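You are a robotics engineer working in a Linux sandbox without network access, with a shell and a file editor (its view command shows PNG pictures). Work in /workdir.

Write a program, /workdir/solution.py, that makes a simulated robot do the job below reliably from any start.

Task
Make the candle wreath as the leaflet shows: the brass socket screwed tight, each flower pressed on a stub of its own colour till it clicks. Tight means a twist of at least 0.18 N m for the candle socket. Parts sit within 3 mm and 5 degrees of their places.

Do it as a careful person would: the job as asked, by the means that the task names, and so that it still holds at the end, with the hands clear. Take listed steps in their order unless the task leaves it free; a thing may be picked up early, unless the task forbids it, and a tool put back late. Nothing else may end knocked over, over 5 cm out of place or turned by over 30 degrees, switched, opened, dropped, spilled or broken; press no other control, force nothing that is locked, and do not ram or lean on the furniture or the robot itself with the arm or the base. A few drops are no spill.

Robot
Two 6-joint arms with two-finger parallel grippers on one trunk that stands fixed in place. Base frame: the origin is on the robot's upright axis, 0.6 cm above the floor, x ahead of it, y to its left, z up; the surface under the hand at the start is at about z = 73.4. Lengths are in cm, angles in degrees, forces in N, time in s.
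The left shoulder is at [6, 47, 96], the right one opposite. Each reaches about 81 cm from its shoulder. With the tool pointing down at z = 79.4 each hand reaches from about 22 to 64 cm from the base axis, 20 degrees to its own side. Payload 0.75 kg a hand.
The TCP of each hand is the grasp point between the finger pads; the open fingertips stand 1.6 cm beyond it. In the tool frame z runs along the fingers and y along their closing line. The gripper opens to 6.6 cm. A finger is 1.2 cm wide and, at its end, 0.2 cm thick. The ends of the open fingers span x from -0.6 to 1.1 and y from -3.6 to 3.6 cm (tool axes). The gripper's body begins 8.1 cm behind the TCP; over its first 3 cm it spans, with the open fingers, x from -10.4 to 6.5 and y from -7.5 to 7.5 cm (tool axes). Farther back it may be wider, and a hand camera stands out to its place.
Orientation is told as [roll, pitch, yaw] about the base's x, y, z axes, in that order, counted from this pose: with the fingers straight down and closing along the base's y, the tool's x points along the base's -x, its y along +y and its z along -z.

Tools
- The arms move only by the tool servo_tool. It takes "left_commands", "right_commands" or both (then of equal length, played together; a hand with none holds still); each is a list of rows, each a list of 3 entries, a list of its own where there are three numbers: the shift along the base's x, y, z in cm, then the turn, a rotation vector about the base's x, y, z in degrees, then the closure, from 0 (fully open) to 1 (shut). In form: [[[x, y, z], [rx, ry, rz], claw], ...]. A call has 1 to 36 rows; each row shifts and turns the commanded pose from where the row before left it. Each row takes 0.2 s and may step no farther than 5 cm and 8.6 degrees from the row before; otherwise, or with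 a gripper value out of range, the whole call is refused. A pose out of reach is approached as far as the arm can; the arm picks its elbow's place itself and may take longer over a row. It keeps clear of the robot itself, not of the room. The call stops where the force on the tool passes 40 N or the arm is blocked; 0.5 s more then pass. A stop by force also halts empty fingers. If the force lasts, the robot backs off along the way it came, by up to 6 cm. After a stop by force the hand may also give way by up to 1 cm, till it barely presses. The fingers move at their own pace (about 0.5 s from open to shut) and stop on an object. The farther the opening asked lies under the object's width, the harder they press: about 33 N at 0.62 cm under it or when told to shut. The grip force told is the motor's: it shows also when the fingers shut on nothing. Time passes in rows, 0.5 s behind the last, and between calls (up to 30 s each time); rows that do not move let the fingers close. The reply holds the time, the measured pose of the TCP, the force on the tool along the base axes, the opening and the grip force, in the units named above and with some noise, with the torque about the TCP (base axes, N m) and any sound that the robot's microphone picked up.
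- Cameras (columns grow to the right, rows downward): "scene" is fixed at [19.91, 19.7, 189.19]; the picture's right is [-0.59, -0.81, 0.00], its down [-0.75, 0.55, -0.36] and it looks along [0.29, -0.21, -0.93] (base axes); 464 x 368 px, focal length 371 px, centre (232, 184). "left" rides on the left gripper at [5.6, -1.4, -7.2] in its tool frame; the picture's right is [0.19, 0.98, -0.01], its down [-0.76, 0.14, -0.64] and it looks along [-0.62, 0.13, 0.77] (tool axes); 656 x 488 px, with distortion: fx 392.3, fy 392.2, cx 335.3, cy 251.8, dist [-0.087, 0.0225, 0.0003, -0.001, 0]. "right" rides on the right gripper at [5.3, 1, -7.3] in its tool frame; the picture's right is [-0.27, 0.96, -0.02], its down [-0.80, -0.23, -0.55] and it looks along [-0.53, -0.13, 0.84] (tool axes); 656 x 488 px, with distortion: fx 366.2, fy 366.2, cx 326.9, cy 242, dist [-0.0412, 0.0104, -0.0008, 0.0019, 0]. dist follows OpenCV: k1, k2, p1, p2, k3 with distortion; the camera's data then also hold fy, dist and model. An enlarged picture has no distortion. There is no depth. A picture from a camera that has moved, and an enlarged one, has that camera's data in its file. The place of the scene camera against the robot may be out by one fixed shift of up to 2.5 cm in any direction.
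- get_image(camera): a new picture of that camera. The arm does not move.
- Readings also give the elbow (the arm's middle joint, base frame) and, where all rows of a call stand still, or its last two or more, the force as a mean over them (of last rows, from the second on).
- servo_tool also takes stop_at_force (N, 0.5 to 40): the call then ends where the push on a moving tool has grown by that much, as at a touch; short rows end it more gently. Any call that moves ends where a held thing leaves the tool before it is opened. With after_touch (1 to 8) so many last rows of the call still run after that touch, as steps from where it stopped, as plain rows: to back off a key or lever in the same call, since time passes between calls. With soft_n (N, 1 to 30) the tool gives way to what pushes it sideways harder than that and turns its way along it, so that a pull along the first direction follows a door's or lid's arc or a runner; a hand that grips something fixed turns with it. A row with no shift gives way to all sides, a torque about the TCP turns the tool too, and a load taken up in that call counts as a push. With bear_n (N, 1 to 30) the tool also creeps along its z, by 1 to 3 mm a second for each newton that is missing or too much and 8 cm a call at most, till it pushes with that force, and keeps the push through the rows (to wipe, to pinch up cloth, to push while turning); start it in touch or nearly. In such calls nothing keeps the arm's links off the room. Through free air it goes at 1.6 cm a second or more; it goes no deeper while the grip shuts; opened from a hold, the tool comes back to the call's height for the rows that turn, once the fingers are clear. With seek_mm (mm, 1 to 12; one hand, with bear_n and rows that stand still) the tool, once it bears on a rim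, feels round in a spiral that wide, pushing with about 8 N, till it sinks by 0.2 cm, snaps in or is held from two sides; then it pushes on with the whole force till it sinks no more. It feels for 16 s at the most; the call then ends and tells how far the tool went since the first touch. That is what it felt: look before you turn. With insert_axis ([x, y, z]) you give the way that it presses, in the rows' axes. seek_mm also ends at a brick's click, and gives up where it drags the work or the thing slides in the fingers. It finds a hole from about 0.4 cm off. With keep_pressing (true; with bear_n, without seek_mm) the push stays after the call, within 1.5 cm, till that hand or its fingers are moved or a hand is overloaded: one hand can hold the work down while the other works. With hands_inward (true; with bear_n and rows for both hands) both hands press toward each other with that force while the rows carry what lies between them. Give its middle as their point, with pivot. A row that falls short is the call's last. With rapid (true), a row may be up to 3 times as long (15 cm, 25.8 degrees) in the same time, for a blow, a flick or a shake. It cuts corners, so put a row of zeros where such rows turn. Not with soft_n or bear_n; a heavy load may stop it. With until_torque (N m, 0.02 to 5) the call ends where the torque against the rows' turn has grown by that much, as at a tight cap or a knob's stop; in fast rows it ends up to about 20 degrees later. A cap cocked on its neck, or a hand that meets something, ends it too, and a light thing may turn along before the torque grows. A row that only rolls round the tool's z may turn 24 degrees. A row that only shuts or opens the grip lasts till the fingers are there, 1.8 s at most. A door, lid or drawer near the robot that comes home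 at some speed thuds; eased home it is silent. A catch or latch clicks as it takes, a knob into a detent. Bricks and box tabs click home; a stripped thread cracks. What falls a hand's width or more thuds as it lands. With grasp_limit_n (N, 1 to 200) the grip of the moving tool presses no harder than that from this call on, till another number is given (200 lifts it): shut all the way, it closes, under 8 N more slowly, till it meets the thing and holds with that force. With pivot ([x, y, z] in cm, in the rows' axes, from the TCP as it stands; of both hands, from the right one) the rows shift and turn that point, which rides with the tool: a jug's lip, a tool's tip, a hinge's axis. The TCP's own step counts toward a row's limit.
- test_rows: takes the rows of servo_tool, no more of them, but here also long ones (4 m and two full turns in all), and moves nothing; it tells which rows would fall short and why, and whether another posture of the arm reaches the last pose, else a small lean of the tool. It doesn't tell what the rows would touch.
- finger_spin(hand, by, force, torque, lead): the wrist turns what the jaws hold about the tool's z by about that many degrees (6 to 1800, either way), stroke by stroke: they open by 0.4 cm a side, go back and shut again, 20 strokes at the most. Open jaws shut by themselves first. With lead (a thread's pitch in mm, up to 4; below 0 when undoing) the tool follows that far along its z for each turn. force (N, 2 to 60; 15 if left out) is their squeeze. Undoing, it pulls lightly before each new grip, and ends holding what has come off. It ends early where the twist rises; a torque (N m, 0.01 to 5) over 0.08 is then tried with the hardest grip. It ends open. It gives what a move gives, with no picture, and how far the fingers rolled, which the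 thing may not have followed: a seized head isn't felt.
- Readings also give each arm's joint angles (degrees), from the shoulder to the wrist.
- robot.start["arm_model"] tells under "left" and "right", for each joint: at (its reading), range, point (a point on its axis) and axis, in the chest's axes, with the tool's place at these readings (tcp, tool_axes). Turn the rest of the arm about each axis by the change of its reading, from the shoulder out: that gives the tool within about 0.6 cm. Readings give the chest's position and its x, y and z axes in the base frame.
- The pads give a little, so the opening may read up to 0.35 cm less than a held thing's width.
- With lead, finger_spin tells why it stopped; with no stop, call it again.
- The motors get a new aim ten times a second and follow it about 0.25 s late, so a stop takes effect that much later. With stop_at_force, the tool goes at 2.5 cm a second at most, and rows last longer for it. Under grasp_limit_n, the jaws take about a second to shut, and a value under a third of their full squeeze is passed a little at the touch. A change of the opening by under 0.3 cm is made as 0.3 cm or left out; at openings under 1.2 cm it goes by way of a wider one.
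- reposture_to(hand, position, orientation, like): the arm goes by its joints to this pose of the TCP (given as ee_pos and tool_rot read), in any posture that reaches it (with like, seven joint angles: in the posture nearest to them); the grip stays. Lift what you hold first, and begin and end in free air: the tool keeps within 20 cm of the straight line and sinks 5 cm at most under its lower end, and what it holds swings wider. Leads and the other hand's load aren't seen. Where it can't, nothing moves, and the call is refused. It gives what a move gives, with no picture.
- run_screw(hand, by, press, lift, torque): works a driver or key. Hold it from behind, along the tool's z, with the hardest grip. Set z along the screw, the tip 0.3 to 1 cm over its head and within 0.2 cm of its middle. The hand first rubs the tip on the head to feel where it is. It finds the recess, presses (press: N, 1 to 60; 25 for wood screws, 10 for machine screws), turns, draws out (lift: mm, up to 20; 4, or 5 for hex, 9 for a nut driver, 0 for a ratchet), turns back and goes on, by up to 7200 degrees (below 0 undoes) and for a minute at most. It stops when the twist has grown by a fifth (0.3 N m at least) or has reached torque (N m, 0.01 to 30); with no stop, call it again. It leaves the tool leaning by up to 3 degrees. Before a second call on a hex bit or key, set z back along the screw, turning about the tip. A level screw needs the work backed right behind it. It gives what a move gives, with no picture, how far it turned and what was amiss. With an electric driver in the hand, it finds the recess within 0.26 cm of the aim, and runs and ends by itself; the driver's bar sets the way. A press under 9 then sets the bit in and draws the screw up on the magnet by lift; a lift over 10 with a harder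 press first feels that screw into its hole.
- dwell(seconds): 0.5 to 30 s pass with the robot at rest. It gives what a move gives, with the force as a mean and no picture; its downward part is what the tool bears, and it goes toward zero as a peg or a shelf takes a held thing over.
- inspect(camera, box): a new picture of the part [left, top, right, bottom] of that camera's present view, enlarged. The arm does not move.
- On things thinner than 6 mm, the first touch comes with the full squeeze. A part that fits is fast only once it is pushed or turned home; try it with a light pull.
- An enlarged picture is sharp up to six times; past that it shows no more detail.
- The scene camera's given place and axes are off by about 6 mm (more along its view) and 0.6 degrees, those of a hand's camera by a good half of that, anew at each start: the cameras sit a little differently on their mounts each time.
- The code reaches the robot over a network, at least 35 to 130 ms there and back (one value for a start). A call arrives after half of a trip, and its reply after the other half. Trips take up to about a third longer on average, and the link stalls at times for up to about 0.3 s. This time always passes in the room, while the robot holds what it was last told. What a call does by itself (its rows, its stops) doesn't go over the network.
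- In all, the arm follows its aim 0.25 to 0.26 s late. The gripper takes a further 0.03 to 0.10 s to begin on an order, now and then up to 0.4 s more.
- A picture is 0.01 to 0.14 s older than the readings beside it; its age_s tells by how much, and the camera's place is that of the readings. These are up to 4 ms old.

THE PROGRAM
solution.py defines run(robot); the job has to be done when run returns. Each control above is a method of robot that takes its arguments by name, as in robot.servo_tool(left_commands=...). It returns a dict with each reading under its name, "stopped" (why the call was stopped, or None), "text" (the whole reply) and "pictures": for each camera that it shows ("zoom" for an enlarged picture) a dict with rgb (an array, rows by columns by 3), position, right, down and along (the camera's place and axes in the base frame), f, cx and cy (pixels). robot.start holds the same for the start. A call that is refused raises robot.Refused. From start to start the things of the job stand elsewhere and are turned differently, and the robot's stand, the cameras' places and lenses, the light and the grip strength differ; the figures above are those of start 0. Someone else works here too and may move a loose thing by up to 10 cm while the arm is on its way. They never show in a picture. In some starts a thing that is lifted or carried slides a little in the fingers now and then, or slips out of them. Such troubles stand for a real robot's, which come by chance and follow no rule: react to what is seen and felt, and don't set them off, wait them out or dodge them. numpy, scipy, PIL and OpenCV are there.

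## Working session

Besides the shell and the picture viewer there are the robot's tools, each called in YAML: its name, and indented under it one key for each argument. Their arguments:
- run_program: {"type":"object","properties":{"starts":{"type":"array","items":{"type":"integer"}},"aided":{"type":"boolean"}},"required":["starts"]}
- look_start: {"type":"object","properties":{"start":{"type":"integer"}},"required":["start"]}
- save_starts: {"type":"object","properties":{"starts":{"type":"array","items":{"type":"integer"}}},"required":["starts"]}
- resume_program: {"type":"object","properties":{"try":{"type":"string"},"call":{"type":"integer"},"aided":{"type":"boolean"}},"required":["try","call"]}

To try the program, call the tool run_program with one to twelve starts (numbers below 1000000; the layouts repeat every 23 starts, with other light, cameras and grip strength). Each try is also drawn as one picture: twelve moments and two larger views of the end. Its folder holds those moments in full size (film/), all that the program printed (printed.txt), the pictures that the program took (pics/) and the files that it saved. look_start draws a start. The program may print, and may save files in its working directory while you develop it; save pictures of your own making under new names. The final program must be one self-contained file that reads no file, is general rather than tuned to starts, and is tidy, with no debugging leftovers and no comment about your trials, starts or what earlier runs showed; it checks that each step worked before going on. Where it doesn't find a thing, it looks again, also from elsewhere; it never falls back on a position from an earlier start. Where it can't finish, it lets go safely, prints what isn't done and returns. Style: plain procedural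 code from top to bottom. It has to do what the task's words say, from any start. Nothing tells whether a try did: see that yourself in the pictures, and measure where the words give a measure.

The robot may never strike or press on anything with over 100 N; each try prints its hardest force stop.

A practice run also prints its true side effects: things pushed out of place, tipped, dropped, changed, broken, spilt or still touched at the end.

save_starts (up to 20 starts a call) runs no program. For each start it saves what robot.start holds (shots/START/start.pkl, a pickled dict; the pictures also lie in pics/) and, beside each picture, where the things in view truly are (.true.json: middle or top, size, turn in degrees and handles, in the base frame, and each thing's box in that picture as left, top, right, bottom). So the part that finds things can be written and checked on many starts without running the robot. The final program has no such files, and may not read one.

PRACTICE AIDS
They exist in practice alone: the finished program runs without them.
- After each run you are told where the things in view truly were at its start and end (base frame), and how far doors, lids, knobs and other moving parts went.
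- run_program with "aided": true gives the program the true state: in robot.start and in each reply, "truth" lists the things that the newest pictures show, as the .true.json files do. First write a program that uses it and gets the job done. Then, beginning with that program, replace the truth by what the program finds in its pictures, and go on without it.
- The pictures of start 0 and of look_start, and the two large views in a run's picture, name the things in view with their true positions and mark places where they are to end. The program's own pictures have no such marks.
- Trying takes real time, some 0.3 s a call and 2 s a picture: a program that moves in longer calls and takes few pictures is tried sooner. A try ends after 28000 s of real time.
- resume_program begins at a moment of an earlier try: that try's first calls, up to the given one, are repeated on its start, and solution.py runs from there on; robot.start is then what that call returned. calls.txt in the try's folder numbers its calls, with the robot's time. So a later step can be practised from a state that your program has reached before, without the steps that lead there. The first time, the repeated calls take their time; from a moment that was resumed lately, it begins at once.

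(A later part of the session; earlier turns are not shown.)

View /workdir/tmp/a.png

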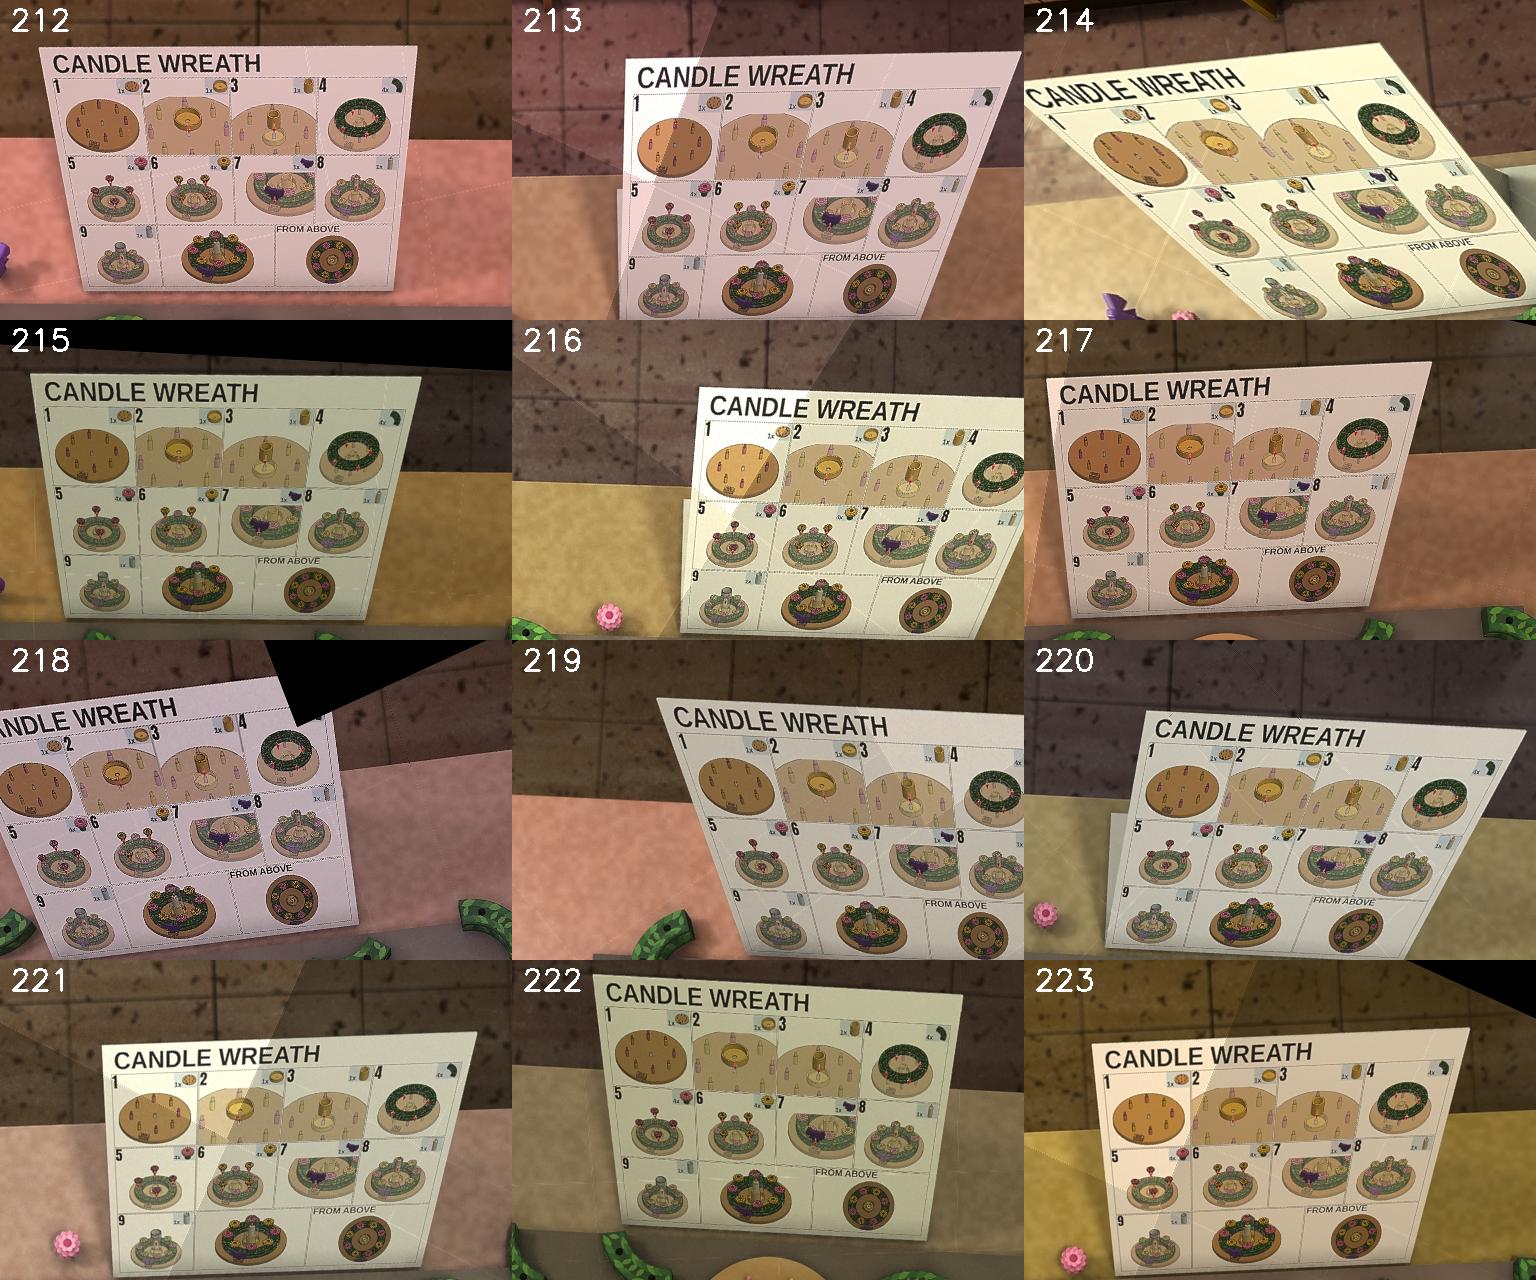

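```bash
cd /workdir && cat src/45_room.py src/50_calibration.py src/65_watching.py
```

```text
# ---------------------------------------------------------------- keeping clear and looking

STAND = np.concatenate([grid([min(18.2 + s, 18.2)], np.arange(-68, 69)) + Z * min(83.5 - s, 83.5) for s in range(-9, 8)])


def ground(job, points, inset=0.0):
    """The height of the table, the board or the base under each point."""
    size = job["size"]
    on_board = np.all(np.abs(moved(inverse(job["board"]["pose"]), points)[..., :2]) < BOARD_HALF * size - inset, axis=-1)
    on_base = length((points - place(job["base"]["pose"]))[..., :2]) < BASE_RADIUS * size - inset
    return job["board"]["pose"][2, 3] + size * np.where(on_base, BASE_THICKNESS, (on_board - 1.0) * BOARD_THICKNESS)


def obstacles(job, arm, spare=()):
    """Points on the things in the room but the spared ones; for a given arm, on the other arm as well."""
    things = [thing for thing in job["things"] if not any(thing is each for each in (*spare, arm and arm["load"]))]
    clouds = [moved(thing["pose"], thing["solid"]["skin"]) for thing in things] + [job["clutter"], STAND]
    if arm:
        mate = other(job, arm)
        for piece, pose in (each for q in (mate["q"], *mate["booked"]) for each in arm_hulls(mate, q, mate["width"])):
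            a, b = piece["faces"].reshape(-1, 3), np.roll(piece["faces"], 1, axis=1).reshape(-1, 3)
            clouds.append(moved(pose, np.linspace(a, b, 6).reshape(-1, 3)))
    return cKDTree(np.concatenate(clouds))


def gap(job, hulls, tree, with_ground=True):
    """The least distance of convex pieces from the obstacles and the ground, up to 3 cm."""
    least = 3.0
    for piece, pose in hulls:
        corners = moved(pose, piece["corners"])
        middle = corners.mean(0)
        near = tree.data[tree.query_ball_point(middle, length(corners - middle).max() + least)]
        if len(near):
            planes = piece["planes"] @ inverse(pose)
            least = min(least, (near @ planes[:, :3].T + planes[:, 3]).max(1).min())
        if with_ground and corners[:, 2].min() < job["base"]["pose"][2, 3] + least:
            least = min(least, (corners[:, 2] - ground(job, corners)).min())
    return least


def clearance(job, arm, q, tree):
    hulls = arm_hulls(arm, q, max(arm["width"], OPENING * (1 - arm["claw"])))
    if arm["load"]:
        hulls.append((arm["load"]["hull"], tool_at(arm, q) @ arm["grip"]))
    return gap(job, hulls, tree)


def detours(start, goal):
    """Ways through joint space: straight, with the arm raised ever more, and then by way of other postures."""
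    yield [start, goal]
    lifts = [np.array([0, -rise, fold * rise, 0, 0, 0]) for rise in (3, 6, 10, 15, 22, 34, 50) for fold in (0, 0.6)]
    for lift in lifts:
        yield [start, start + lift, goal + lift, goal]
    chance = np.random.default_rng(0)
    for _ in range(60):
        one, two = chance.choice(lifts[:10], 2)
        between = (start + goal) / 2 + chance.uniform([-20, -50, -20, -40, -40, -60], [20, -10, 30, 40, 20, 60])
        yield [start, start + one, between, goal + two, goal]


def route(job, arm, goal):
    """A way to the goal that keeps well clear of everything, except where it begins and ends."""
    tree = obstacles(job, arm)
    first, last = clearance(job, arm, arm["q"], tree), clearance(job, arm, goal, tree)
    for margin, growth in ((2.0, 0.2), (1.0, 0.05), (0.2, 0.0)):
        for path in detours(arm["q"], goal):
            path[1:-1] = [np.clip(bent(q, 42), JOINTS_LOW + 4, JOINTS_HIGH) for q in path[1:-1]]
            steps = np.concatenate([np.linspace(a, b, int(np.abs((b - a) * [1, 1, 0.8, 0.4, 0.4, 0.2]).max() / 1.5) + 2)[1:]
                                    for a, b in zip(path, path[1:])])
            if all(clearance(job, arm, q, tree) >= min(margin, first - 0.2 + growth * k, last - 0.4 + growth * (len(steps) - k))
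                   for k, q in enumerate(steps)):
                return path[1:]
    raise Trouble("no free way for the %s arm" % arm["hand"])


def travel(job, arm, goal):
    for _ in range(3):
        for q in (np.clip(bent(raised(arm, arm["read"]), 65), JOINTS_LOW + 10, JOINTS_HIGH - 10), parked(arm)):
            if overstretched(job, arm):
                reposture(job, arm, q)
        if glide(job, arm, route(job, arm, goal), 3.0 if arm["load"] else 7.0, rest=2) and not overstretched(job, arm):
            return
    raise Trouble("the %s arm is held up" % arm["hand"])


def at_work(arm):
    return np.abs(arm["q"] - parked(arm)).max() > 8


def park(job, arm):
    if at_work(arm):
        travel(job, arm, parked(arm))


def camera_view(job, arm):
    """What a hand's camera (or, with no arm, the scene camera) would see, without a new picture."""
    return dict(arm["lens"], pose=arm["tool"] @ arm["eye"]) if arm else job["scene"]


def picture(job, arm, box):
    taken = job["robot"].inspect(camera=arm["hand"] if arm else "scene", box=[int(edge) for edge in box])
    listen(job, taken)
    hulls = [each for limb in job["arms"] for each in arm_hulls(limb, limb["q"], limb["width"])[:4 if limb is arm else None]]
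    screens = np.concatenate([moved(pose, piece["faces"]) for piece, pose in hulls])
    return dict(as_view(taken["pictures"]["zoom"]), pose=camera_view(job, arm)["pose"], screens=screens)


def look(job, arm, middle=None, radius=0.0):
    """An undistorted picture, enlarged to a ball if one is given."""
    lens = camera_view(job, arm)
    size = np.array(lens["rgb"].shape[1::-1])
    if middle is None:
        return picture(job, arm, [0, 0, *size])
    half = size / 2 * np.clip(2.2 * lens["f"] * radius / length(middle - place(lens["pose"])) / size[1], 1 / 6, 1)
    centre = np.clip(project(lens, middle), half, size - half)
    return picture(job, arm, [*(centre - half), *(centre + half)])


def viewpoints(arm, target, distances):
    """Postures in which the hand's camera sees the target past the fingertips, and the ways it then looks."""
    ray = unit(FINGERTIP + X * 1.6 - place(arm["eye"]))
    level = turn_onto(ray, -Z)
    turns = np.array([turn(Z * bearing) @ turn(-Y * slant) @ turn(Z * roll) @ level for slant in range(10, 80, 10)
                      for bearing in range(0, 360, 15) for roll in range(0, 360, 30)])
    tools = np.concatenate([shift(target) @ turns @ shift(-place(arm["eye"]) - ray * far) for far in distances])
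    q = reach(arm, tools)
    good = in_range(q) & (q[:, 2] > 37) & (q[:, 4] > 22) & (np.abs(q[:, 3]) < 100) & (np.abs(q[:, 5]) < 140)
    return q[good], tools[good, :3, :3] @ ray


def overlook(job, arm, q, point):
    """Go as high over a posture, up to 5 cm, as keeps a point well within the hand's picture."""
    posts = [raised(arm, q, height) for height in range(5, -1, -1)]
    views = [dict(arm["lens"], pose=tool_at(arm, post) @ arm["eye"]) for post in posts]
    travel(job, arm, next((post for post, view in zip(posts, views) if in_picture(view, project(view, point), 60)), q))


def scene_mosaic(job, zoom=4):
    """One enlarged picture of the whole work area."""
    lens = job["scene"]
    size = np.array(lens["rgb"].shape[1::-1])
    pixels = project(lens, grid(np.arange(*AREA_X), np.arange(*AREA_Y)) + Z * job["base"]["pose"][2, 3])
    rgb = np.zeros((size[1] * zoom, size[0] * zoom, 3), np.uint8)
    whole = dict(lens, rgb=rgb, f=lens["f"] * zoom, c=(lens["c"] + 0.5) * zoom - 0.5)
    for tile in np.unique(pixels[in_picture(lens, pixels)] * zoom // size, axis=0):
        part = picture(job, None, [*(tile * size / zoom), *((tile + 1) * size / zoom)])
        factor = whole["f"] / part["f"]
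        onto = np.c_[np.eye(2) * factor, whole["c"] - factor * part["c"]]
        (left, top), (right, bottom) = (tile * size).astype(int), ((tile + 1) * size).astype(int)
        spread = cv2.warpAffine(part["rgb"], onto, rgb.shape[1::-1], borderMode=cv2.BORDER_REPLICATE)
        rgb[top:bottom, left:right] = spread[top:bottom, left:right]
        whole["screens"] = part["screens"]
    return whole


# ---------------------------------------------------------------- finding the base and calibrating on it

AREA_X, AREA_Y, ROUGH_HEIGHT = (18, 90), (-68, 68), 76.3
ROUGH_MIDDLE = np.array([np.mean(AREA_X), np.mean(AREA_Y), ROUGH_HEIGHT])
ZERO_SPREAD, EYE_SPREAD, MOUNT_SPREAD = [1, 0.5, 0.5, 3, 1.5, 2], [0.3, 0.3] + [0.6] * 4, [0.3] * 6


def find_disc(view, sizes, middle):
    """The base's middle and size in a scene picture, sought around a point at its height."""
    shifts = grid(np.arange(-22, 22, 0.4), np.arange(-32, 32, 0.4))
    coarse = close_up(view, middle + shifts, BASE_RADIUS, 2.5)
    scores = np.array([sweep(coarse, scaled(base_disc(), size), shift(middle), shifts) for size in sizes])
    i, j = np.unravel_index(scores.argmax(), scores.shape)
    pose = fit(scaled(base_disc(), sizes[i]), shift(middle + shifts[j]), [view], [1, 1, 0, 0, 0, 0, 0.03], reach=0.8)[0]
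    return place(pose), sizes[i] * length(pose[:3, 0])


def find_turn(solid, pose, views, trust=0.003):
    """The base's pose, however it is turned: the stubs tell that but for eighths of a turn, and the slot tells the rest.

    The eighth nearest to the given pose wins unless another is shown better by more than trust.
    """
    near = [close_up(view, moved(pose, solid["skin"][::5]), 1, 5) for view in views]
    yaws, shifts = np.arange(-44, 45, 2), patch(0.4, 0.2)
    yaw = max(yaws, key=lambda yaw: sum(sweep(view, solid, pose @ turn(Z * yaw), shifts) for view in near).max())
    found = fit(solid, pose @ turn(Z * yaw), views, [1, 1, 0, 0, 0, 3])[0]
    steps = np.arange(0, 360, 45)
    scores = np.array([[shown(view, solid, found @ turn(Z * step)) for view in views] for step in steps])
    if scores.max() < SHOWN:
        raise Trouble("the base is not in sight")
    return found @ turn(Z * steps[np.argmax(scores.sum(1) + trust * (np.abs(wrapped(yaw + steps)) < 22.5))])


def sighting(arm, view, solid, pose, spread, reach):
    """A solid's pose against a hand's camera, with the weights of its six figures."""
    frame = shift(place(pose) - place(view["pose"])) @ view["pose"]
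    for each in (reach, reach / 2):
        pose, shares, doubt = fit(solid, pose, [view], spread, frame, each)
    weights = np.linalg.cholesky(np.linalg.inv(doubt + np.diag([0.015] * 3 + [0.04] * 3) ** 2)).T
    return {"arm": arm, "read": arm["read"], "seen": inverse(view["pose"]) @ pose, "weights": weights, "share": shares[0]}


def sight_base(job, arm, view):
    base, eye = job["base"], place(view["pose"])
    coarse = close_up(view, moved(base["pose"], base["solid"]["skin"]), 7, 4)
    shifts = patch(6, 0.25) @ view["pose"][:3, :3].T
    way = place(base["pose"]) - eye
    rolled = [turn(unit(way) * roll, eye) @ base["pose"] for roll in (-5, -2.5, 0, 2.5, 5)]
    scores = np.array([sweep(coarse, base["solid"], pose, shifts) for pose in rolled])
    i, j = np.unravel_index(scores.argmax(), scores.shape)
    pose = turn_onto(way, way + shifts[j], eye) @ rolled[i]
    return dict(sighting(arm, view, base["solid"], pose, [2, 2, 2, 4, 4, 4], 1.2), size=job["size"])


def adjust(job, sightings):
    """Find the joints' zeros, the seats of arms and cameras and the base's pose and size from sightings."""
    spread = np.r_[3, 3, 3, 5, 0.05, (ZERO_SPREAD + EYE_SPREAD + MOUNT_SPREAD) * 2]
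    first_pose, first_size = job["base"]["pose"], job["size"]

    def misses(state):
        values = state * spread
        job["base"]["pose"], job["size"] = first_pose @ standing(values[:3], values[3]), first_size + values[4]
        for arm, (zero, eye, mount) in zip(job["arms"], values[5:].reshape(2, 3, 6)):
            arm.update(zero=zero, eye=arm["told_eye"] @ twist(eye), mount=SHOULDERS[arm["hand"]] @ twist(mount))
        rows = [state]
        for each in sightings:
            arm, target = each["arm"], np.eye(4)
            if "size" in each:
                target = inverse(tool_at(arm, each["read"] + arm["zero"])) @ job["base"]["pose"]
            due = inverse(arm["eye"]) @ target
            off = place(due) - place(each["seen"]) * job["size"] / each.get("size", job["size"])
            rows.append(each["weights"] @ np.r_[off, turn_vector(due @ inverse(each["seen"]))])
        return np.concatenate(rows)

    left = misses(least_squares(misses, np.zeros(len(spread)), loss="soft_l1", f_scale=3, x_scale="jac").x)
    job["base"]["solid"] = scaled(base_solid(), job["size"])
    return np.median(np.abs(left[len(spread):]))


def calibrate(job):
    """Each hand looks at its own fingers and, from widely differing postures, at the base."""
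    sightings = []
    for arm in job["arms"]:
        postures = viewpoints(arm, place(job["base"]["pose"]), (24, 33, 42))[0]
        tree = obstacles(job, arm)
        chosen = []
        apart = length(postures - np.median(postures, axis=0))
        while len(chosen) < 9 and apart.max() > 0:
            q = postures[apart.argmax()]
            free = clearance(job, arm, q, tree) >= 3 and tool_at(arm, q)[2, 3] > ROUGH_HEIGHT + 14
            chosen += [q] * int(free)
            apart = np.minimum(apart, length((postures - q) * [3, 2, 2, 1, 1, 0.7]) * (1 if free else 1e6))
        while chosen:
            q = chosen.pop(np.argmin([np.abs(q - arm["q"]).max() for q in chosen]))
            set_jaws(arm, OPENING - 2.4 * (len(chosen) % 3 == 1))
            try:
                travel(job, arm, q)
            except Trouble:
                continue
            view = look(job, arm)
            sightings.append(sight_base(job, arm, view))
            bare = dict(view, screens=view["screens"][:0])
            sightings.append(sighting(arm, bare, fingertips(arm["width"]), arm["tool"], [0.5] * 3 + [1] * 3, 1.0))
        park(job, arm)
    sightings = [each for each in sightings if each["share"] > 0.55]
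    if sum("size" in each for each in sightings) < 12 or adjust(job, sightings) > 2:
        raise Trouble("the cameras could not be calibrated on the base")
    take_readings(job, job["reply"])


def new_thing(kind, solid, pose):
    return {"kind": kind, "solid": solid, "pose": pose, "hull": hull(outermost(solid["faces"].reshape(-1, 3)))}


def lay_out_board(job, pose):
    job["board"].update(new_thing("board", scaled(board_fittings(), job["size"]), pose), rim=board_slab(0.3)["edge"] * job["size"])
    job["leaflet"].update(new_thing("leaflet", leaflet_solid(), pose))


def new_job(robot):
    job = {"robot": robot, "arms": [new_arm(robot, hand) for hand in SIDES], "board": {}, "leaflet": {},
           "scene": as_view(robot.start["pictures"]["scene"]), "base": {"pose": shift(Z * ROUGH_HEIGHT)}, "heard": "",
           "trying": [], "failed": [], "clutter": grid(np.arange(*AREA_X), np.arange(*AREA_Y)) + Z * (ROUGH_HEIGHT + 11)}
    job["things"] = [job["base"], job["board"], job["leaflet"]]
    take_readings(job, robot.start)
    return job


def begin(job):
    """Fold the arms away, find the base and bring both arms and all cameras into one frame."""
    for arm in job["arms"]:
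        glide(job, arm, [raised(arm, arm["q"], 9), parked(arm)], rest=2)
    mosaic = scene_mosaic(job, 3)
    middle, job["size"] = find_disc(mosaic, np.arange(0.84, 1.12, 0.02), ROUGH_MIDDLE)
    solid = scaled(base_solid(), job["size"])
    pose = find_turn(solid, shift(middle), [mosaic])
    job["base"].update(new_thing("base", solid, pose))
    lay_out_board(job, pose @ shift(-Z * BASE_THICKNESS * job["size"]))
    calibrate(job)
    job["kit"] = kit(job["size"])
    job["base"].update(job["kit"]["base"], pose=job["base"]["pose"], lift=0)
    down = shift(-Z * BASE_THICKNESS * job["size"])
    lay_out_board(job, job["base"]["pose"] @ down)
    mosaic = scene_mosaic(job)
    whole = joined([job["base"]["solid"], posed(scaled(board_solid(), job["size"]), down)])
    seen = standing(on_level(mosaic, project(mosaic, place(pose)), job["base"]["pose"][2, 3]), heading(pose[:3, 0]))
    for reach in (1.0, 0.4):
        seen = fit(whole, seen, [mosaic], [2, 2, 2, 0.5, 0.5, 0.5], reach=reach, expected=job["base"]["pose"])[0]
    mosaic["pose"] = job["scene"]["pose"] = job["base"]["pose"] @ inverse(seen) @ mosaic["pose"]
    return mosaic


# ---------------------------------------------------------------- watching the work


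def among(job, view, *things):
    """The view, with everything else that may hide these things."""
    others = [moved(each["pose"], each["solid"]["faces"]) for each in job["things"]
              if not any(each is thing for thing in things) and each["kind"] != "chimney"]
    return dict(view, screens=np.concatenate([view["screens"]] + others))


def refit(job, part, views, spread, frame=None, reach=0.5):
    """Refine a part's pose on these views and tell how clearly each of them shows it."""
    clear = [among(job, view, part) for view in views]
    pose = fit(part["solid"], part["pose"], clear, spread, frame, reach)[0]
    if len(part["likes"]) > 2:
        pose = pose @ turn(-Z * turn_vector(inverse(part["pose"]) @ pose)[2])
    part["pose"] = pose
    return np.array([shown(view, part["solid"], pose) for view in clear])


def guess(job, part, views, about, turns, shifts):
    """Turn and shift a part in all these ways and keep the one that the views show best; small ones are likelier."""
    skin = moved(part["pose"], part["solid"]["skin"])
    near = [close_up(among(job, view, part), skin, 3, 9) for view in views]
    poses = [turn(each, about) @ part["pose"] for each in turns]
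    scores = np.array([np.mean([sweep(view, part["solid"], pose, shifts) for view in near], axis=0) for pose in poses])
    scores -= length(np.array(turns))[:, None] / 250 + length(shifts) / 15
    i, j = np.unravel_index(scores.argmax(), scores.shape)
    if length(turns[i]) > 0 or length(shifts[j]) > 0.45:
        part["pose"] = shift(shifts[j]) @ poses[i]


def take_post(job, arm, points, spare=None):
    """Bring a hand's camera where it sees these points from the side and across the other hand's view."""
    target, mate = points.mean(0), other(job, arm)
    postures, ways = viewpoints(arm, target, (19, 24, 30, 38))
    theirs = unit((target - place(mate["tool"] @ mate["eye"])) * [1, 1, 0])
    screens = np.concatenate([moved(pose, piece["faces"]) for piece, pose in arm_hulls(mate, mate["q"], mate["width"])])
    screens = among(job, {"screens": screens}, spare)["screens"]
    cost = (3 * (unit(ways * [1, 1, 0]) @ theirs) ** 2 + 6 * (ways[:, 2] + 0.45) ** 2 + np.linspace(0, 1.2, len(ways))
            + (postures[:, 3] / 150) ** 2 + (postures[:, 5] / 150) ** 2)
    tree, found = obstacles(job, arm), []
    for i in np.argsort(cost):
        if len(found) < 60 and clearance(job, arm, postures[i], tree) >= 2.9:
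            found.append((cost[i] + 5 * hidden(place(tool_at(arm, postures[i]) @ arm["eye"]), points, screens).mean(), i))
    for _, i in sorted(found)[:3]:
        try:
            return travel(job, arm, postures[i])
        except Trouble:
            continue
    raise Trouble("the %s hand finds no place to look from" % arm["hand"])


def put_base(job, pose):
    job["base"]["pose"] = pose
    for part in fitted_parts(job):
        if not any(part is arm["load"] for arm in job["arms"]):
            part["pose"] = pose @ part["seat"]


def assembly(job, kinds):
    """The base with its finished parts of these kinds as one solid, and the things that make it up."""
    parts = [part for part in fitted_parts(job) if part["kind"] in kinds and "finished" in part]
    return joined([job["base"]["solid"]] + [posed(part["solid"], part["seat"]) for part in parts]), [job["base"], *parts]


def watch(job, middle, radius, turned=False):
    """The hands nearby look at a place on the base. The base is measured anew and each camera is placed against it."""
    views = [look(job, arm, middle, radius) for arm in job["arms"] if at_work(arm)]
    solid, things = assembly(job, ("ring", "socket", "arc"))
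    clear = [among(job, view, *things) for view in views]
    pose = find_turn(solid, job["base"]["pose"], clear, 0.04) if turned else job["base"]["pose"]
    poses = [fit(solid, pose, clear, [0.4, 0.4, 0, 0, 0, 1.5], shift(middle), reach, 15)[0] for reach in (0.2, 0.8)]
    scores = np.array([[shown(view, solid, pose) for view in clear] for pose in poses])
    best = scores.sum(1).argmax()
    if scores[best].max() < 1.5 * SHOWN:
        raise Trouble("the base is not where it was")
    put_base(job, poses[best])
    solid, things = assembly(job, ("ring", "socket"))
    seen = [fit(solid, poses[best], [among(job, view, *things)], [0.1] * 3 + [0.3] * 3, shift(middle), 0.2)[0] for view in views]
    return [dict(view, pose=poses[best] @ inverse(each) @ view["pose"]) for view, each in zip(views, seen)]
```

```bash
cd /workdir && cat src/60_grips.py src/62_finding.py
```

```text
# ---------------------------------------------------------------- planning grips
# A hold is where the fingers may close on a part: middle, closing line, width and how poor a hold it is.
# A makeshift one, short of a flower's middle, only serves to fetch it from the very edge of the arm's reach.
# A grip is a tool pose in the part's frame. A part's "likes" are the turns that leave it looking the same.

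PAD = np.array([0.33, 0.0, 1.1])
HOVER, LIFT, REGRIP_COST, MAKESHIFT = 4.0, 3.0, 7.0, 8.0
BETWEEN_HANDS, ASIDE = [[31, 0], [31, 0], [31, 0], [33, 18], [33, -18]], [[33, 28], [33, -28]]


def grips_on(solid, holds, size):
    grips = []
    for middle, across, width, poor in holds:
        upright = shift(np.multiply(middle, size))
        upright[:3, :3] = np.transpose([np.cross(across, -Z), across, -Z])
        for lean in np.arange(0, 360, 7.5):
            tool = upright @ turn(Y * lean) @ shift(-PAD)
            skin = moved(inverse(tool), solid["skin"])
            skin[:, 1] = np.abs(skin[:, 1]) - width * size / 2
            if min((skin @ piece["planes"][:, :3].T + piece["planes"][:, 3]).max(1).min() for piece in FINGERS[1]) > -0.1:
                grips += [(upright @ turn(Y * lean) @ turn(Z * roll) @ shift(-PAD), width * size, poor) for roll in (0, 180)]
    return dict(zip(("grips", "widths", "poor"), map(np.array, zip(*grips))))


def rests_on(solid, downs):
    """The poses in which a solid stands over the origin with each of these directions pointing down."""
    poses = [turn_onto(down + 1e-9 * X, -Z) @ shift(-solid["skin"].mean(0)) for down in downs]
    return [shift(-Z * moved(pose, solid["faces"])[..., 2].min()) @ pose for pose in poses]


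def kit(size):
    """For each kind of part: its solid, its grips, its likes and the ways it can rest on a table."""
    spins = [turn(Z * angle) for angle in range(0, 360, 15)]
    over = turn(X * 180, Z * CHIMNEY_HEIGHT * size / 2)
    flower = [(Z * 2.3, Y, 3.85, 0), (Z * 0.7, Y, 1.8, 3), (X * 0.75 + Z * 2.3, Y, 3.85, MAKESHIFT)], spins, [-Z, X * 1.8 - Z, X, Z]
    kinds = {
        "ring": (ring_solid(), [(Z * 0.7, Y, 5.81, 0), (Z * 0.95, Y, 5.81, 0.5), (Z * 0.35, Y, 5.81, 2)], spins, [-Z, Z, X]),
        "socket": (socket_solid(), [(X * PAD[0] / size + Z * 2.4, Y, 3.15, 0.5), (Z * 2.5, Y, 3.15, 0), (Z * 1.7, Y, 3.15, 0.5)],
                   spins, [-Z, X, Z]),
        "base": (base_solid(), [(Z * 0.9 - X * SLOT_OUT, Y, 3.17, 0)], spins[:1], [-Z]),
        "arc": (arc_solid(), [((toward(angle) - X) * STUB_CIRCLE + Z * 1.1, toward(angle), 3.62, (angle / 20) ** 2)
                              for angle in range(-32, 33, 8)], spins[:1], [-Z, X, -X]),
        "pink flower": (flower_solid("pink"), *flower),
        "yellow flower": (flower_solid("yellow"), *flower),
        "bow": (bow_solid(), [(Z * 3.0, Y, 1.2, 0)] + [([0, y, 3.38], X, 6.0, 2) for y in (-0.25, 0.25)],
                spins[::12], [-Z, Y, X - Z, X * 2.4 - Z]),
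        "candle": (candle_solid(), [(Z * z, Y, 2.21, abs(z - 4.2) / 3) for z in (3.2, 4.2, 5.2)], spins, [-Z, X]),
        "chimney": (chimney_solid(), [(Z * z, Y, 5.0, abs(z - 6.5) / 3) for z in (5.2, 6.5, 8, 9.3)],
                    spins + [over @ spin for spin in spins], [-Z, X])}
    made = {}
    for kind, (solid, holds, likes, downs) in kinds.items():
        solid = scaled(solid, size)
        middle = solid["skin"].mean(0)
        made[kind] = dict(new_thing(kind, solid, None), likes=np.array(likes), rests=rests_on(solid, downs), middle=middle,
                          radius=length(solid["skin"] - middle).max(), **grips_on(solid, holds, size))
    return made


def middle_of(part, pose=None):
    return moved(part["pose"] if pose is None else pose, part["middle"])


def strain(q, tools):
    """How awkward these postures are: a straight elbow or wrist, a rolled forearm or a leaning hand."""
    lean = np.degrees(np.arccos(np.clip(-tools[..., 2, 2], -1, 1)))
    cost = ((np.maximum(50 - q[..., 2], 0) / 13) ** 3 + (np.maximum(40 - q[..., 4], 0) / 16) ** 2 + (q[..., 3] / 70) ** 2
            + (q[..., 5] / 130) ** 2 + (lean / 35) ** 2 + (tools[..., 2, 1] / 0.3) ** 2)
    return np.where(in_range(q), cost, np.inf)


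def options(arm, part, pose, lift, extra):
    """The grips with which an arm reaches a part at this pose: their numbers, tool poses and costs."""
    tools = (pose @ part["likes"])[:, None] @ part["grips"]
    extra = np.broadcast_to(extra, len(part["grips"]))
    like, grip = np.nonzero((tools[..., 2, 2] < -0.3) & (np.abs(tools[..., 2, 1]) < 0.4) & np.isfinite(extra))
    tools = tools[like, grip]
    cost = np.max([strain(reach(arm, each), each) for each in (tools, shift(Z * lift) @ tools)], axis=0) + extra[grip]
    good = np.isfinite(cost) & in_range(reach(arm, tools @ shift(-Z * HOVER)))
    return grip[good], tools[good], cost[good]


def room_for(job, arm, tool, width, lift, around, close_by):
    """What it costs for lack of room to come to this grip, leave it and lift it, and the best opening for that."""
    way_in = reach(arm, np.array([tool @ shift(-Z * back) for back in (0, HOVER / 2, HOVER)]))
    way_in = [*way_in, raised(arm, way_in[-1], 2.5), raised(arm, way_in[-1])]
    way_up = reach(arm, np.array([shift(Z * up) @ tool for up in (lift / 2, lift)]))
    checks = [(q, around) for q in (*way_in, *way_up)] + [(q, close_by) for q in way_in]
    best = np.inf, OPENING
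    if all(gap(job, arm_hulls(arm, q, 0)[4:], tree) > 0.9 for q, tree in checks):
        for opening in np.minimum([max(width + 2, 5), width + 2, width + 1.3, width + 0.7], OPENING):
            cost = max(min(width + 2, OPENING) - opening, 0) ** 2
            fingers = [each for q in (*way_in, *way_up) for each in arm_hulls(arm, q, opening)[:4]]
            if cost < best[0] and gap(job, fingers[:4 * len(way_in)], close_by) > 0.12:
                room = gap(job, fingers, around, False)
                best = min(best, (cost + 8 * max(0.8 - room, 0) ** 2 if room > 0.12 else np.inf, opening))
    return best


def cheapest_chain(job, part, stops, goals, extra, spare=()):
    """The cheapest carries that take a part to one of the goals, by way of any of the stops.

    Each stop and goal is a pose with the height from which it is entered and a cost. extra is what each
    grip costs on top at a goal. The spared things do not count as obstacles. Tool poses like those at
    which this step has already failed cost more.
    """
    stations, count = [(part["pose"], part.get("lift", LIFT), 0)] + stops + goals, len(part["grips"])
    found = [(k * count, s, *options(arm, part, pose, lift, extra if s > len(stops) else 0))
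             for k, arm in enumerate(job["arms"]) for s, (pose, lift, _) in enumerate(stations)]
    key = np.concatenate([first + grip for first, _, grip, _, _ in found])
    at = np.concatenate([np.full(len(grip), s) for _, s, grip, _, _ in found])
    tools = np.concatenate([each[3] for each in found])
    cost = np.concatenate([each[4] + stations[each[1]][2] for each in found]) + (part["poor"][key % count] + REGRIP_COST) / 2
    for tool in job["failed"]:
        cost += 4 * np.exp(-(((tools - tool) / [0.4, 0.4, 0.4, 3]) ** 2).sum((1, 2)))
    around, openings = obstacles(job, None, [part, *spare]), {}
    for _ in range(1500):
        left = np.where(np.arange(len(stations)) > len(stops), 0.0, np.inf)
        for _ in range(4):
            held = np.full(2 * count, np.inf)
            np.minimum.at(held, key, cost + left[at])
            np.minimum.at(left, at, cost + held[key])
        if not np.isfinite(left[0]):
            break
        chain = []
        while not chain or at[chain[-1]] <= len(stops):
            chain.append(np.where(at == (at[chain[-1]] if chain else 0), cost + held[key], np.inf).argmin())
            chain.append(np.where(key == key[chain[-1]], cost + left[at], np.inf).argmin())
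        fresh = set(chain) - set(openings)
        for i in fresh:
            (pose, lift, _), width = stations[at[i]], part["widths"][key[i] % count]
            close_by = cKDTree(np.r_[moved(pose, part["solid"]["skin"]), moved(job["board"]["pose"], job["board"]["rim"])])
            cramped, openings[i] = room_for(job, job["arms"][key[i] // count], tools[i], width, lift, around, close_by)
            cost[i] += cramped
        if not fresh:
            return left[0], [{"arm": job["arms"][key[i] // count], "width": part["widths"][key[i] % count],
                              "makeshift": part["poor"][key[i] % count] == MAKESHIFT,
                              "grip": inverse(part["pose"]) @ tools[i], "wide": openings[i], "loose": openings[j],
                              "goal": tools[j] @ inverse(tools[i]) @ part["pose"]} for i, j in zip(chain[::2], chain[1::2])]
    return np.inf, []


def free_spots(job, part, wishes):
    """Free places on the table in front of the board, near those wished for and out of the base's way."""
    spots = grid(np.arange(26, 50), np.arange(-40, 41))
    spots[:, 2] = ground(job, spots).min()
    margin = -moved(inverse(job["board"]["pose"]), spots)[:, 0] - BOARD_HALF[0] * job["size"]
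    berth = length((spots - place(job["berth"]))[:, :2]) - BASE_RADIUS * job["size"]
    room = np.min([obstacles(job, None, [part]).query(spots + Z)[0], margin + 2, berth], axis=0) - part["radius"]
    chosen = []
    for wish in wishes:
        cost = length(spots[:, :2] - wish) / 3 - np.minimum(room, 6)
        best = np.where(room > 2.5, cost, np.inf).argmin()
        chosen += [spots[best]] * int(room[best] > 2.5)
        room[length(spots - spots[best]) < 5] = 0
    return chosen


def resting_poses(model, step=15):
    """The ways a part can rest at the origin; each with the number of its face, 0 for the usual one."""
    return [(turn(Z * yaw) @ rest, face) for face, rest in enumerate(model["rests"])
            for yaw in range(0, 360 if abs(rest[2, 2]) < 0.99 else 360 // len(model["likes"]), step)]


def table_stops(job, part, wishes):
    """Where a part can be put down. An overturned arc is stood on an end, leaning so that it falls the right way up."""
    if part["kind"] == "arc":
        downs = [Y * 2.5 - Z, -Y * 2.5 - Z, Z] if part["pose"][2, 2] < -0.6 else [-Z]
        part = dict(part, rests=rests_on(part["solid"], downs))
    return [(shift(spot) @ pose, LIFT, 1.5 * face) for spot in free_spots(job, part, wishes) for pose, face in resting_poses(part)]


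def plan(job, part, goals, extra=0.0, spare=()):
    """The cost and the carries that bring a part to one of the goals, putting it down in between if need be."""
    cost, carries = cheapest_chain(job, part, [], goals, extra, spare)
    if cost < 2 * REGRIP_COST + 2:
        return cost, carries
    return cheapest_chain(job, part, table_stops(job, part, BETWEEN_HANDS), goals, extra, spare)


# ---------------------------------------------------------------- finding the loose parts
# A hue is red against green, green against blue and lightness, on a log scale and measured from the board's grey.

HUES = {"brass": ([0.15, 0.78, 0.1], [0.19, 0.4, 1.1]), "foot": ([0.15, 0.78, 0.1], [0.19, 0.4, 1.1]),
        "green": ([-0.42, 0.4, -0.4], [0.17, 0.3, 0.8]), "pink": ([0.36, -0.25, 0.3], [0.15, 0.15, 0.6]),
        "yellow": ([0.05, 0.8, 0.25], [0.11, 0.33, 0.55]), "purple": ([0.3, -0.7, -0.1], [0.15, 0.27, 0.7]),
        "cream": ([0.03, 0.14, 0.4], [0.1, 0.15, 0.5]), "glass": ([-0.13, 0.04, 0.1], [0.13, 0.26, 0.6])}
CLEARLY_SEEN = 0.54


def hue_at(view, points):
    rgb = sample(view["rgb"], project(view, points))
    return np.log(rgb + np.float32(8)) @ np.float32([[1, 0, 1 / 3], [-1, 1, 1 / 3], [0, -1, 1 / 3]]) - view.get("grey", 0)


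def balanced(job, view):
    """The view with the hue that the board has in it."""
    points = moved(job["board"]["pose"], grid(np.arange(-12, 13), np.arange(-38, 39)))
    points = points[in_picture(view, project(view, points)) & (ground(job, points) < points[:, 2] + 0.5)]
    points = points[~hidden(place(view["pose"]), points, view["screens"])]
    return dict(view, grey=np.median(hue_at(view, points), axis=0) if len(points) > 60 else job["mosaic"]["grey"])


def likeness(view, points, paint):
    """How much the picture looks like this paint at these points, from 0 to 1."""
    usual, spread = np.float32(HUES[paint])
    return np.exp(-0.5 * ((hue_at(view, points) - usual) ** 2 @ spread ** -2))


def match(view, solid, pose, shifts):
    """How well a solid's outline and paint agree with a picture, for each of these shifts."""
    eye = moved(inverse(pose), place(view["pose"]))
    names = np.array(PAINTS)[solid["paint"]]
    i = np.flatnonzero(((unit(eye - solid["skin"]) * solid["normal"]).sum(1) > 0.2) & (names != "other"))
    i = i[::len(i) // 50 + 1]
    i = i[~hidden(eye, solid["skin"][i], solid["faces"])]
    points = moved(pose, solid["skin"][i])[:, None] + shifts
    colour = sum(likeness(view, points[names[i] == name], name).sum(0) for name in set(names[i])) / max(len(i), 1)
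    return sweep(view, solid, pose, shifts) * np.minimum(colour / 0.6, 0.92 + colour / 10)


def rub_out(view, things):
    """Take what the arms and these things cover out of a close-up."""
    covered = np.zeros(view["rgb"].shape[:2], np.uint8)
    for faces in [view["screens"]] + [moved(thing["pose"], thing["solid"]["faces"]) for thing in things]:
        pixels = project(view, faces)
        for corners in pixels[np.abs(pixels).max((1, 2)) < 1e4]:
            cv2.fillConvexPoly(covered, corners.round().astype(np.int32), 1)
    near = cv2.dilate(covered, np.ones((3, 3), np.uint8))
    return dict(view, rgb=view["rgb"] * (1 - covered)[..., None], ways=view["ways"] * (1 - near)[..., None])


def candidates(view, spots, model, count):
    """The likeliest resting poses for one kind of part, each with whether it lies on its usual face."""
    paint = max(HUES, key=lambda name: np.sum(model["solid"]["paint"] == PAINTS.index(name)))
    spots = spots[likeness(view, patch(1.4, 0.7)[:, None] + spots + Z * 1.5, paint).mean(0) > 0.12]
    tiles, found = spots[:, :2] // 9, []
    for tile in np.unique(tiles, axis=0):
        here = spots[np.all(tiles == tile, axis=1)]
        for pose, face in resting_poses(model, 10 if model["radius"] > 5 else 15):
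            scores = match(view, model["solid"], shift(here.mean(0)) @ pose, here - here.mean(0))
            for _ in range(3):
                found.append((scores.max(), shift(here[scores.argmax()]) @ pose, face == 0))
                scores[length(here - here[scores.argmax()]) < 2.5] = 0
    chosen = []
    for score, pose, usual in sorted(found, key=lambda each: -each[0]):
        alike = [each for each, _ in chosen if length(middle_of(model, pose) - middle_of(model, each)) < 3]
        if score > 0.1 and len(chosen) < count and all(length(each[2, :3] - pose[2, :3]) > 0.1 for each in alike):
            chosen.append((pose, usual))
    return chosen


def overlap(one, two):
    def within(a, b):
        planes = b["hull"]["planes"] @ inverse(b["pose"]) @ a["pose"]
        return np.mean((a["solid"]["skin"] @ planes[:, :3].T + planes[:, 3]).max(1) < 0)
    return within(one, two) + within(two, one) > 0.25


def loose_parts(job):
    return [thing for thing in job["things"][3:] if "seat" not in thing]


def fitted_parts(job):
    return [thing for thing in job["things"] if "seat" in thing]


def missing(job, kind):
    return (4 if kind == "arc" or "flower" in kind else 1) - sum(thing["kind"] == kind for thing in job["things"])


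def grounded(job, solid, pose, view):
    """The pose, shifted along the line of sight till the solid just touches the ground."""
    ray = moved(pose, solid["skin"]).mean(0) - place(view["pose"])
    points = moved(pose, solid["edge"])
    return shift(-ray / ray[2] * np.percentile(points[:, 2] - ground(job, points, 0.6), 2)) @ pose


def turned_over(part):
    return part["pose"] @ turn(X * 180, Z * part["solid"]["faces"][..., 2].max() / 2)


def shows_mouth(solid, view, toward_view, away):
    """Whether ring or socket shows its inner rim at least half as clearly as its outline."""
    toward_view, away = (fit(solid, pose, [view], [0.3] * 3 + [2] * 3)[0] for pose in (toward_view, away))
    inner = ((solid["one"] + solid["two"]) * solid["edge"])[:, :2].sum(1) < -1
    rim = dict(solid, **{key: solid[key][inner] for key in ("edge", "span", "one", "two", "sharp")})
    return shown(view, rim, toward_view, 20) > shown(view, solid, away) / 2


def way_up(part, view):
    """A part's pose, turned over if the view shows it the other way up. An arc has its leaves on top."""
    solid, pose, over = part["solid"], part["pose"], turned_over(part)
    facing = unit(place(view["pose"]) - middle_of(part)) @ pose[:3, 2]
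    toward_view, away = (pose, over) if facing > 0 else (over, pose)
    if "seat" in part:
        return pose
    if part["kind"] in ("ring", "socket") and abs(facing) > 0.55 and shown(view, solid, away) > 2 * SHOWN:
        return toward_view if shows_mouth(solid, view, toward_view, away) else away
    top = moved(pose, solid["skin"][solid["normal"] @ pose[2, :3] > 0.8])
    top = top[in_picture(view, project(view, top)) & ~hidden(place(view["pose"]), top, view["screens"])]
    if part["kind"] == "arc" and abs(pose[2, 2]) > 0.9 and len(top) > 150:
        near = close_up(view, top, 1, 10)
        return toward_view if np.percentile(length(sample(near["edges"], project(near, top))), 40) > 1.0 else away
    return pose


def find_parts(job, view):
    """Add the missing parts that a view shows to the things in the room."""
    spots = grid(np.arange(*AREA_X, 0.35), np.arange(*AREA_Y, 0.35))
    spots[:, 2] = ground(job, spots)
    spots = spots[in_picture(view, project(view, spots))]
    coarse, fine = (rub_out(close_up(view, spots, 6, detail), job["things"][1:]) for detail in (6, 10))
    busy = sample(cv2.GaussianBlur(length(coarse["ways"]) ** 2, (0, 0), 1.5 * coarse["per_cm"]), project(coarse, spots + Z * 1.5))
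    rated = []
    for model in (model for kind, model in job["kit"].items() if missing(job, kind)):
        likely = spots[busy > (0.06 if model["kind"] == "chimney" else 0.22)]
        for pose, usual in candidates(coarse, likely, model, 3 * missing(job, model["kind"]) + 6):
            for tilt in (0, 8) if model["kind"] in ("arc", "ring", "bow") else (0,):
                found = fit(model["solid"], pose, [view], [0.5, 0.5, 0, tilt, tilt, 6], shift(middle_of(model, pose)), 0.5)[0]
                found = grounded(job, model["solid"], found, view)
                score = match(fine, model["solid"], found, np.zeros((1, 3)))[0]
                if score > (0.5 if model["kind"] in ("ring", "socket", "candle", "chimney") else 0.36):
                    rated.append(dict(model, pose=found, score=score + 0.08 * usual - 0.006 * tilt))
    for part in sorted(rated, key=lambda each: -each["score"]):
        if missing(job, part["kind"]) and not any(overlap(part, each) for each in loose_parts(job)):
            job["things"].append(dict(part, pose=way_up(part, view)))


def find_clutter(job, view):
    """Points on a mound over whatever else covers the table."""
    spots = grid(np.arange(*AREA_X), np.arange(AREA_Y[0] - 12, AREA_Y[1] + 12)).reshape(AREA_X[1] - AREA_X[0], -1, 3)
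    spots[..., 2] = ground(job, spots)
    view = rub_out(close_up(view, spots.reshape(-1, 3), 1, 2), job["things"])
    hue = hue_at(view, spots)
    table = (spots[..., 2] == spots[..., 2].min()) & (hue[..., 2] > -2)
    strange = table & (length((hue - np.median(hue[table], axis=0)) * [1, 0.6, 0]) > 0.12)
    depth = ndimage.distance_transform_edt(ndimage.binary_fill_holes(ndimage.binary_opening(strange, iterations=2)))
    return (spots + Z * np.minimum(depth, 6)[..., None])[depth > 0]


def forget_doubtful(job):
    """Strike the loose parts that are not seen clearly from the things in the room, and tell their places."""
    places = [middle_of(part) for part in loose_parts(job) if part["score"] < CLEARLY_SEEN]
    job["things"] = [thing for thing in job["things"] if "seat" in thing or thing.get("score", 1) >= CLEARLY_SEEN]
    return places


def look_around(job, places):
    """Seek the missing parts with the hands' cameras, first at these places and then all over the table."""
    for target in [*places, *(grid([38, 62], [-48, -24, 0, 24, 48]) + Z * job["board"]["pose"][2, 3])]:
        if not any(missing(job, kind) for kind in job["kit"]):
            return
        arm = nearest_arm(job, target)
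        park(job, other(job, arm))
        postures, ways = viewpoints(arm, target, (36,))
        tree = obstacles(job, arm)
        order = np.argsort(ways[:, 2] + length(postures[:, 3::2]) / 400)
        for q in [q for q in postures[order[:30]] if clearance(job, arm, q, tree) >= 3][:1]:
            travel(job, arm, q)
            find_parts(job, balanced(job, look(job, arm)))


def find_board(job, view):
    """Follow the board where it has been pushed."""
    solid, pose = scaled(board_solid(), job["size"]), job["board"]["pose"]
    found = fit(solid, pose, [view], [2, 2, 0, 0, 0, 3], reach=3.2)[0]
    if shown(view, solid, found) > shown(view, solid, pose) + 0.1:
        job["board"]["pose"] = found


def survey(job, mosaic, unsettled=None):
    """Find board and base, the loose parts that are no longer where they were, and what else is in the way."""
    base = job["base"]
    find_board(job, mosaic)
    job["mosaic"] = mosaic = balanced(job, mosaic)
    middle = find_disc(mosaic, [job["size"]], place(base["pose"]))[0]
    solid = assembly(job, job["kit"].keys() - {"chimney"})[0]
    put_base(job, find_turn(solid, standing(middle, heading(base["pose"][:3, 0])), [mosaic]))
    for part in loose_parts(job):
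        near = close_up(mosaic, moved(part["pose"], part["solid"]["skin"]), 1, 10)
        part["score"] = 0 if part is unsettled else match(near, part["solid"], part["pose"], patch(0.3, 0.06)).max()
    forget_doubtful(job)
    find_parts(job, mosaic)
    look_around(job, forget_doubtful(job))
    job["clutter"] = find_clutter(job, mosaic)
```

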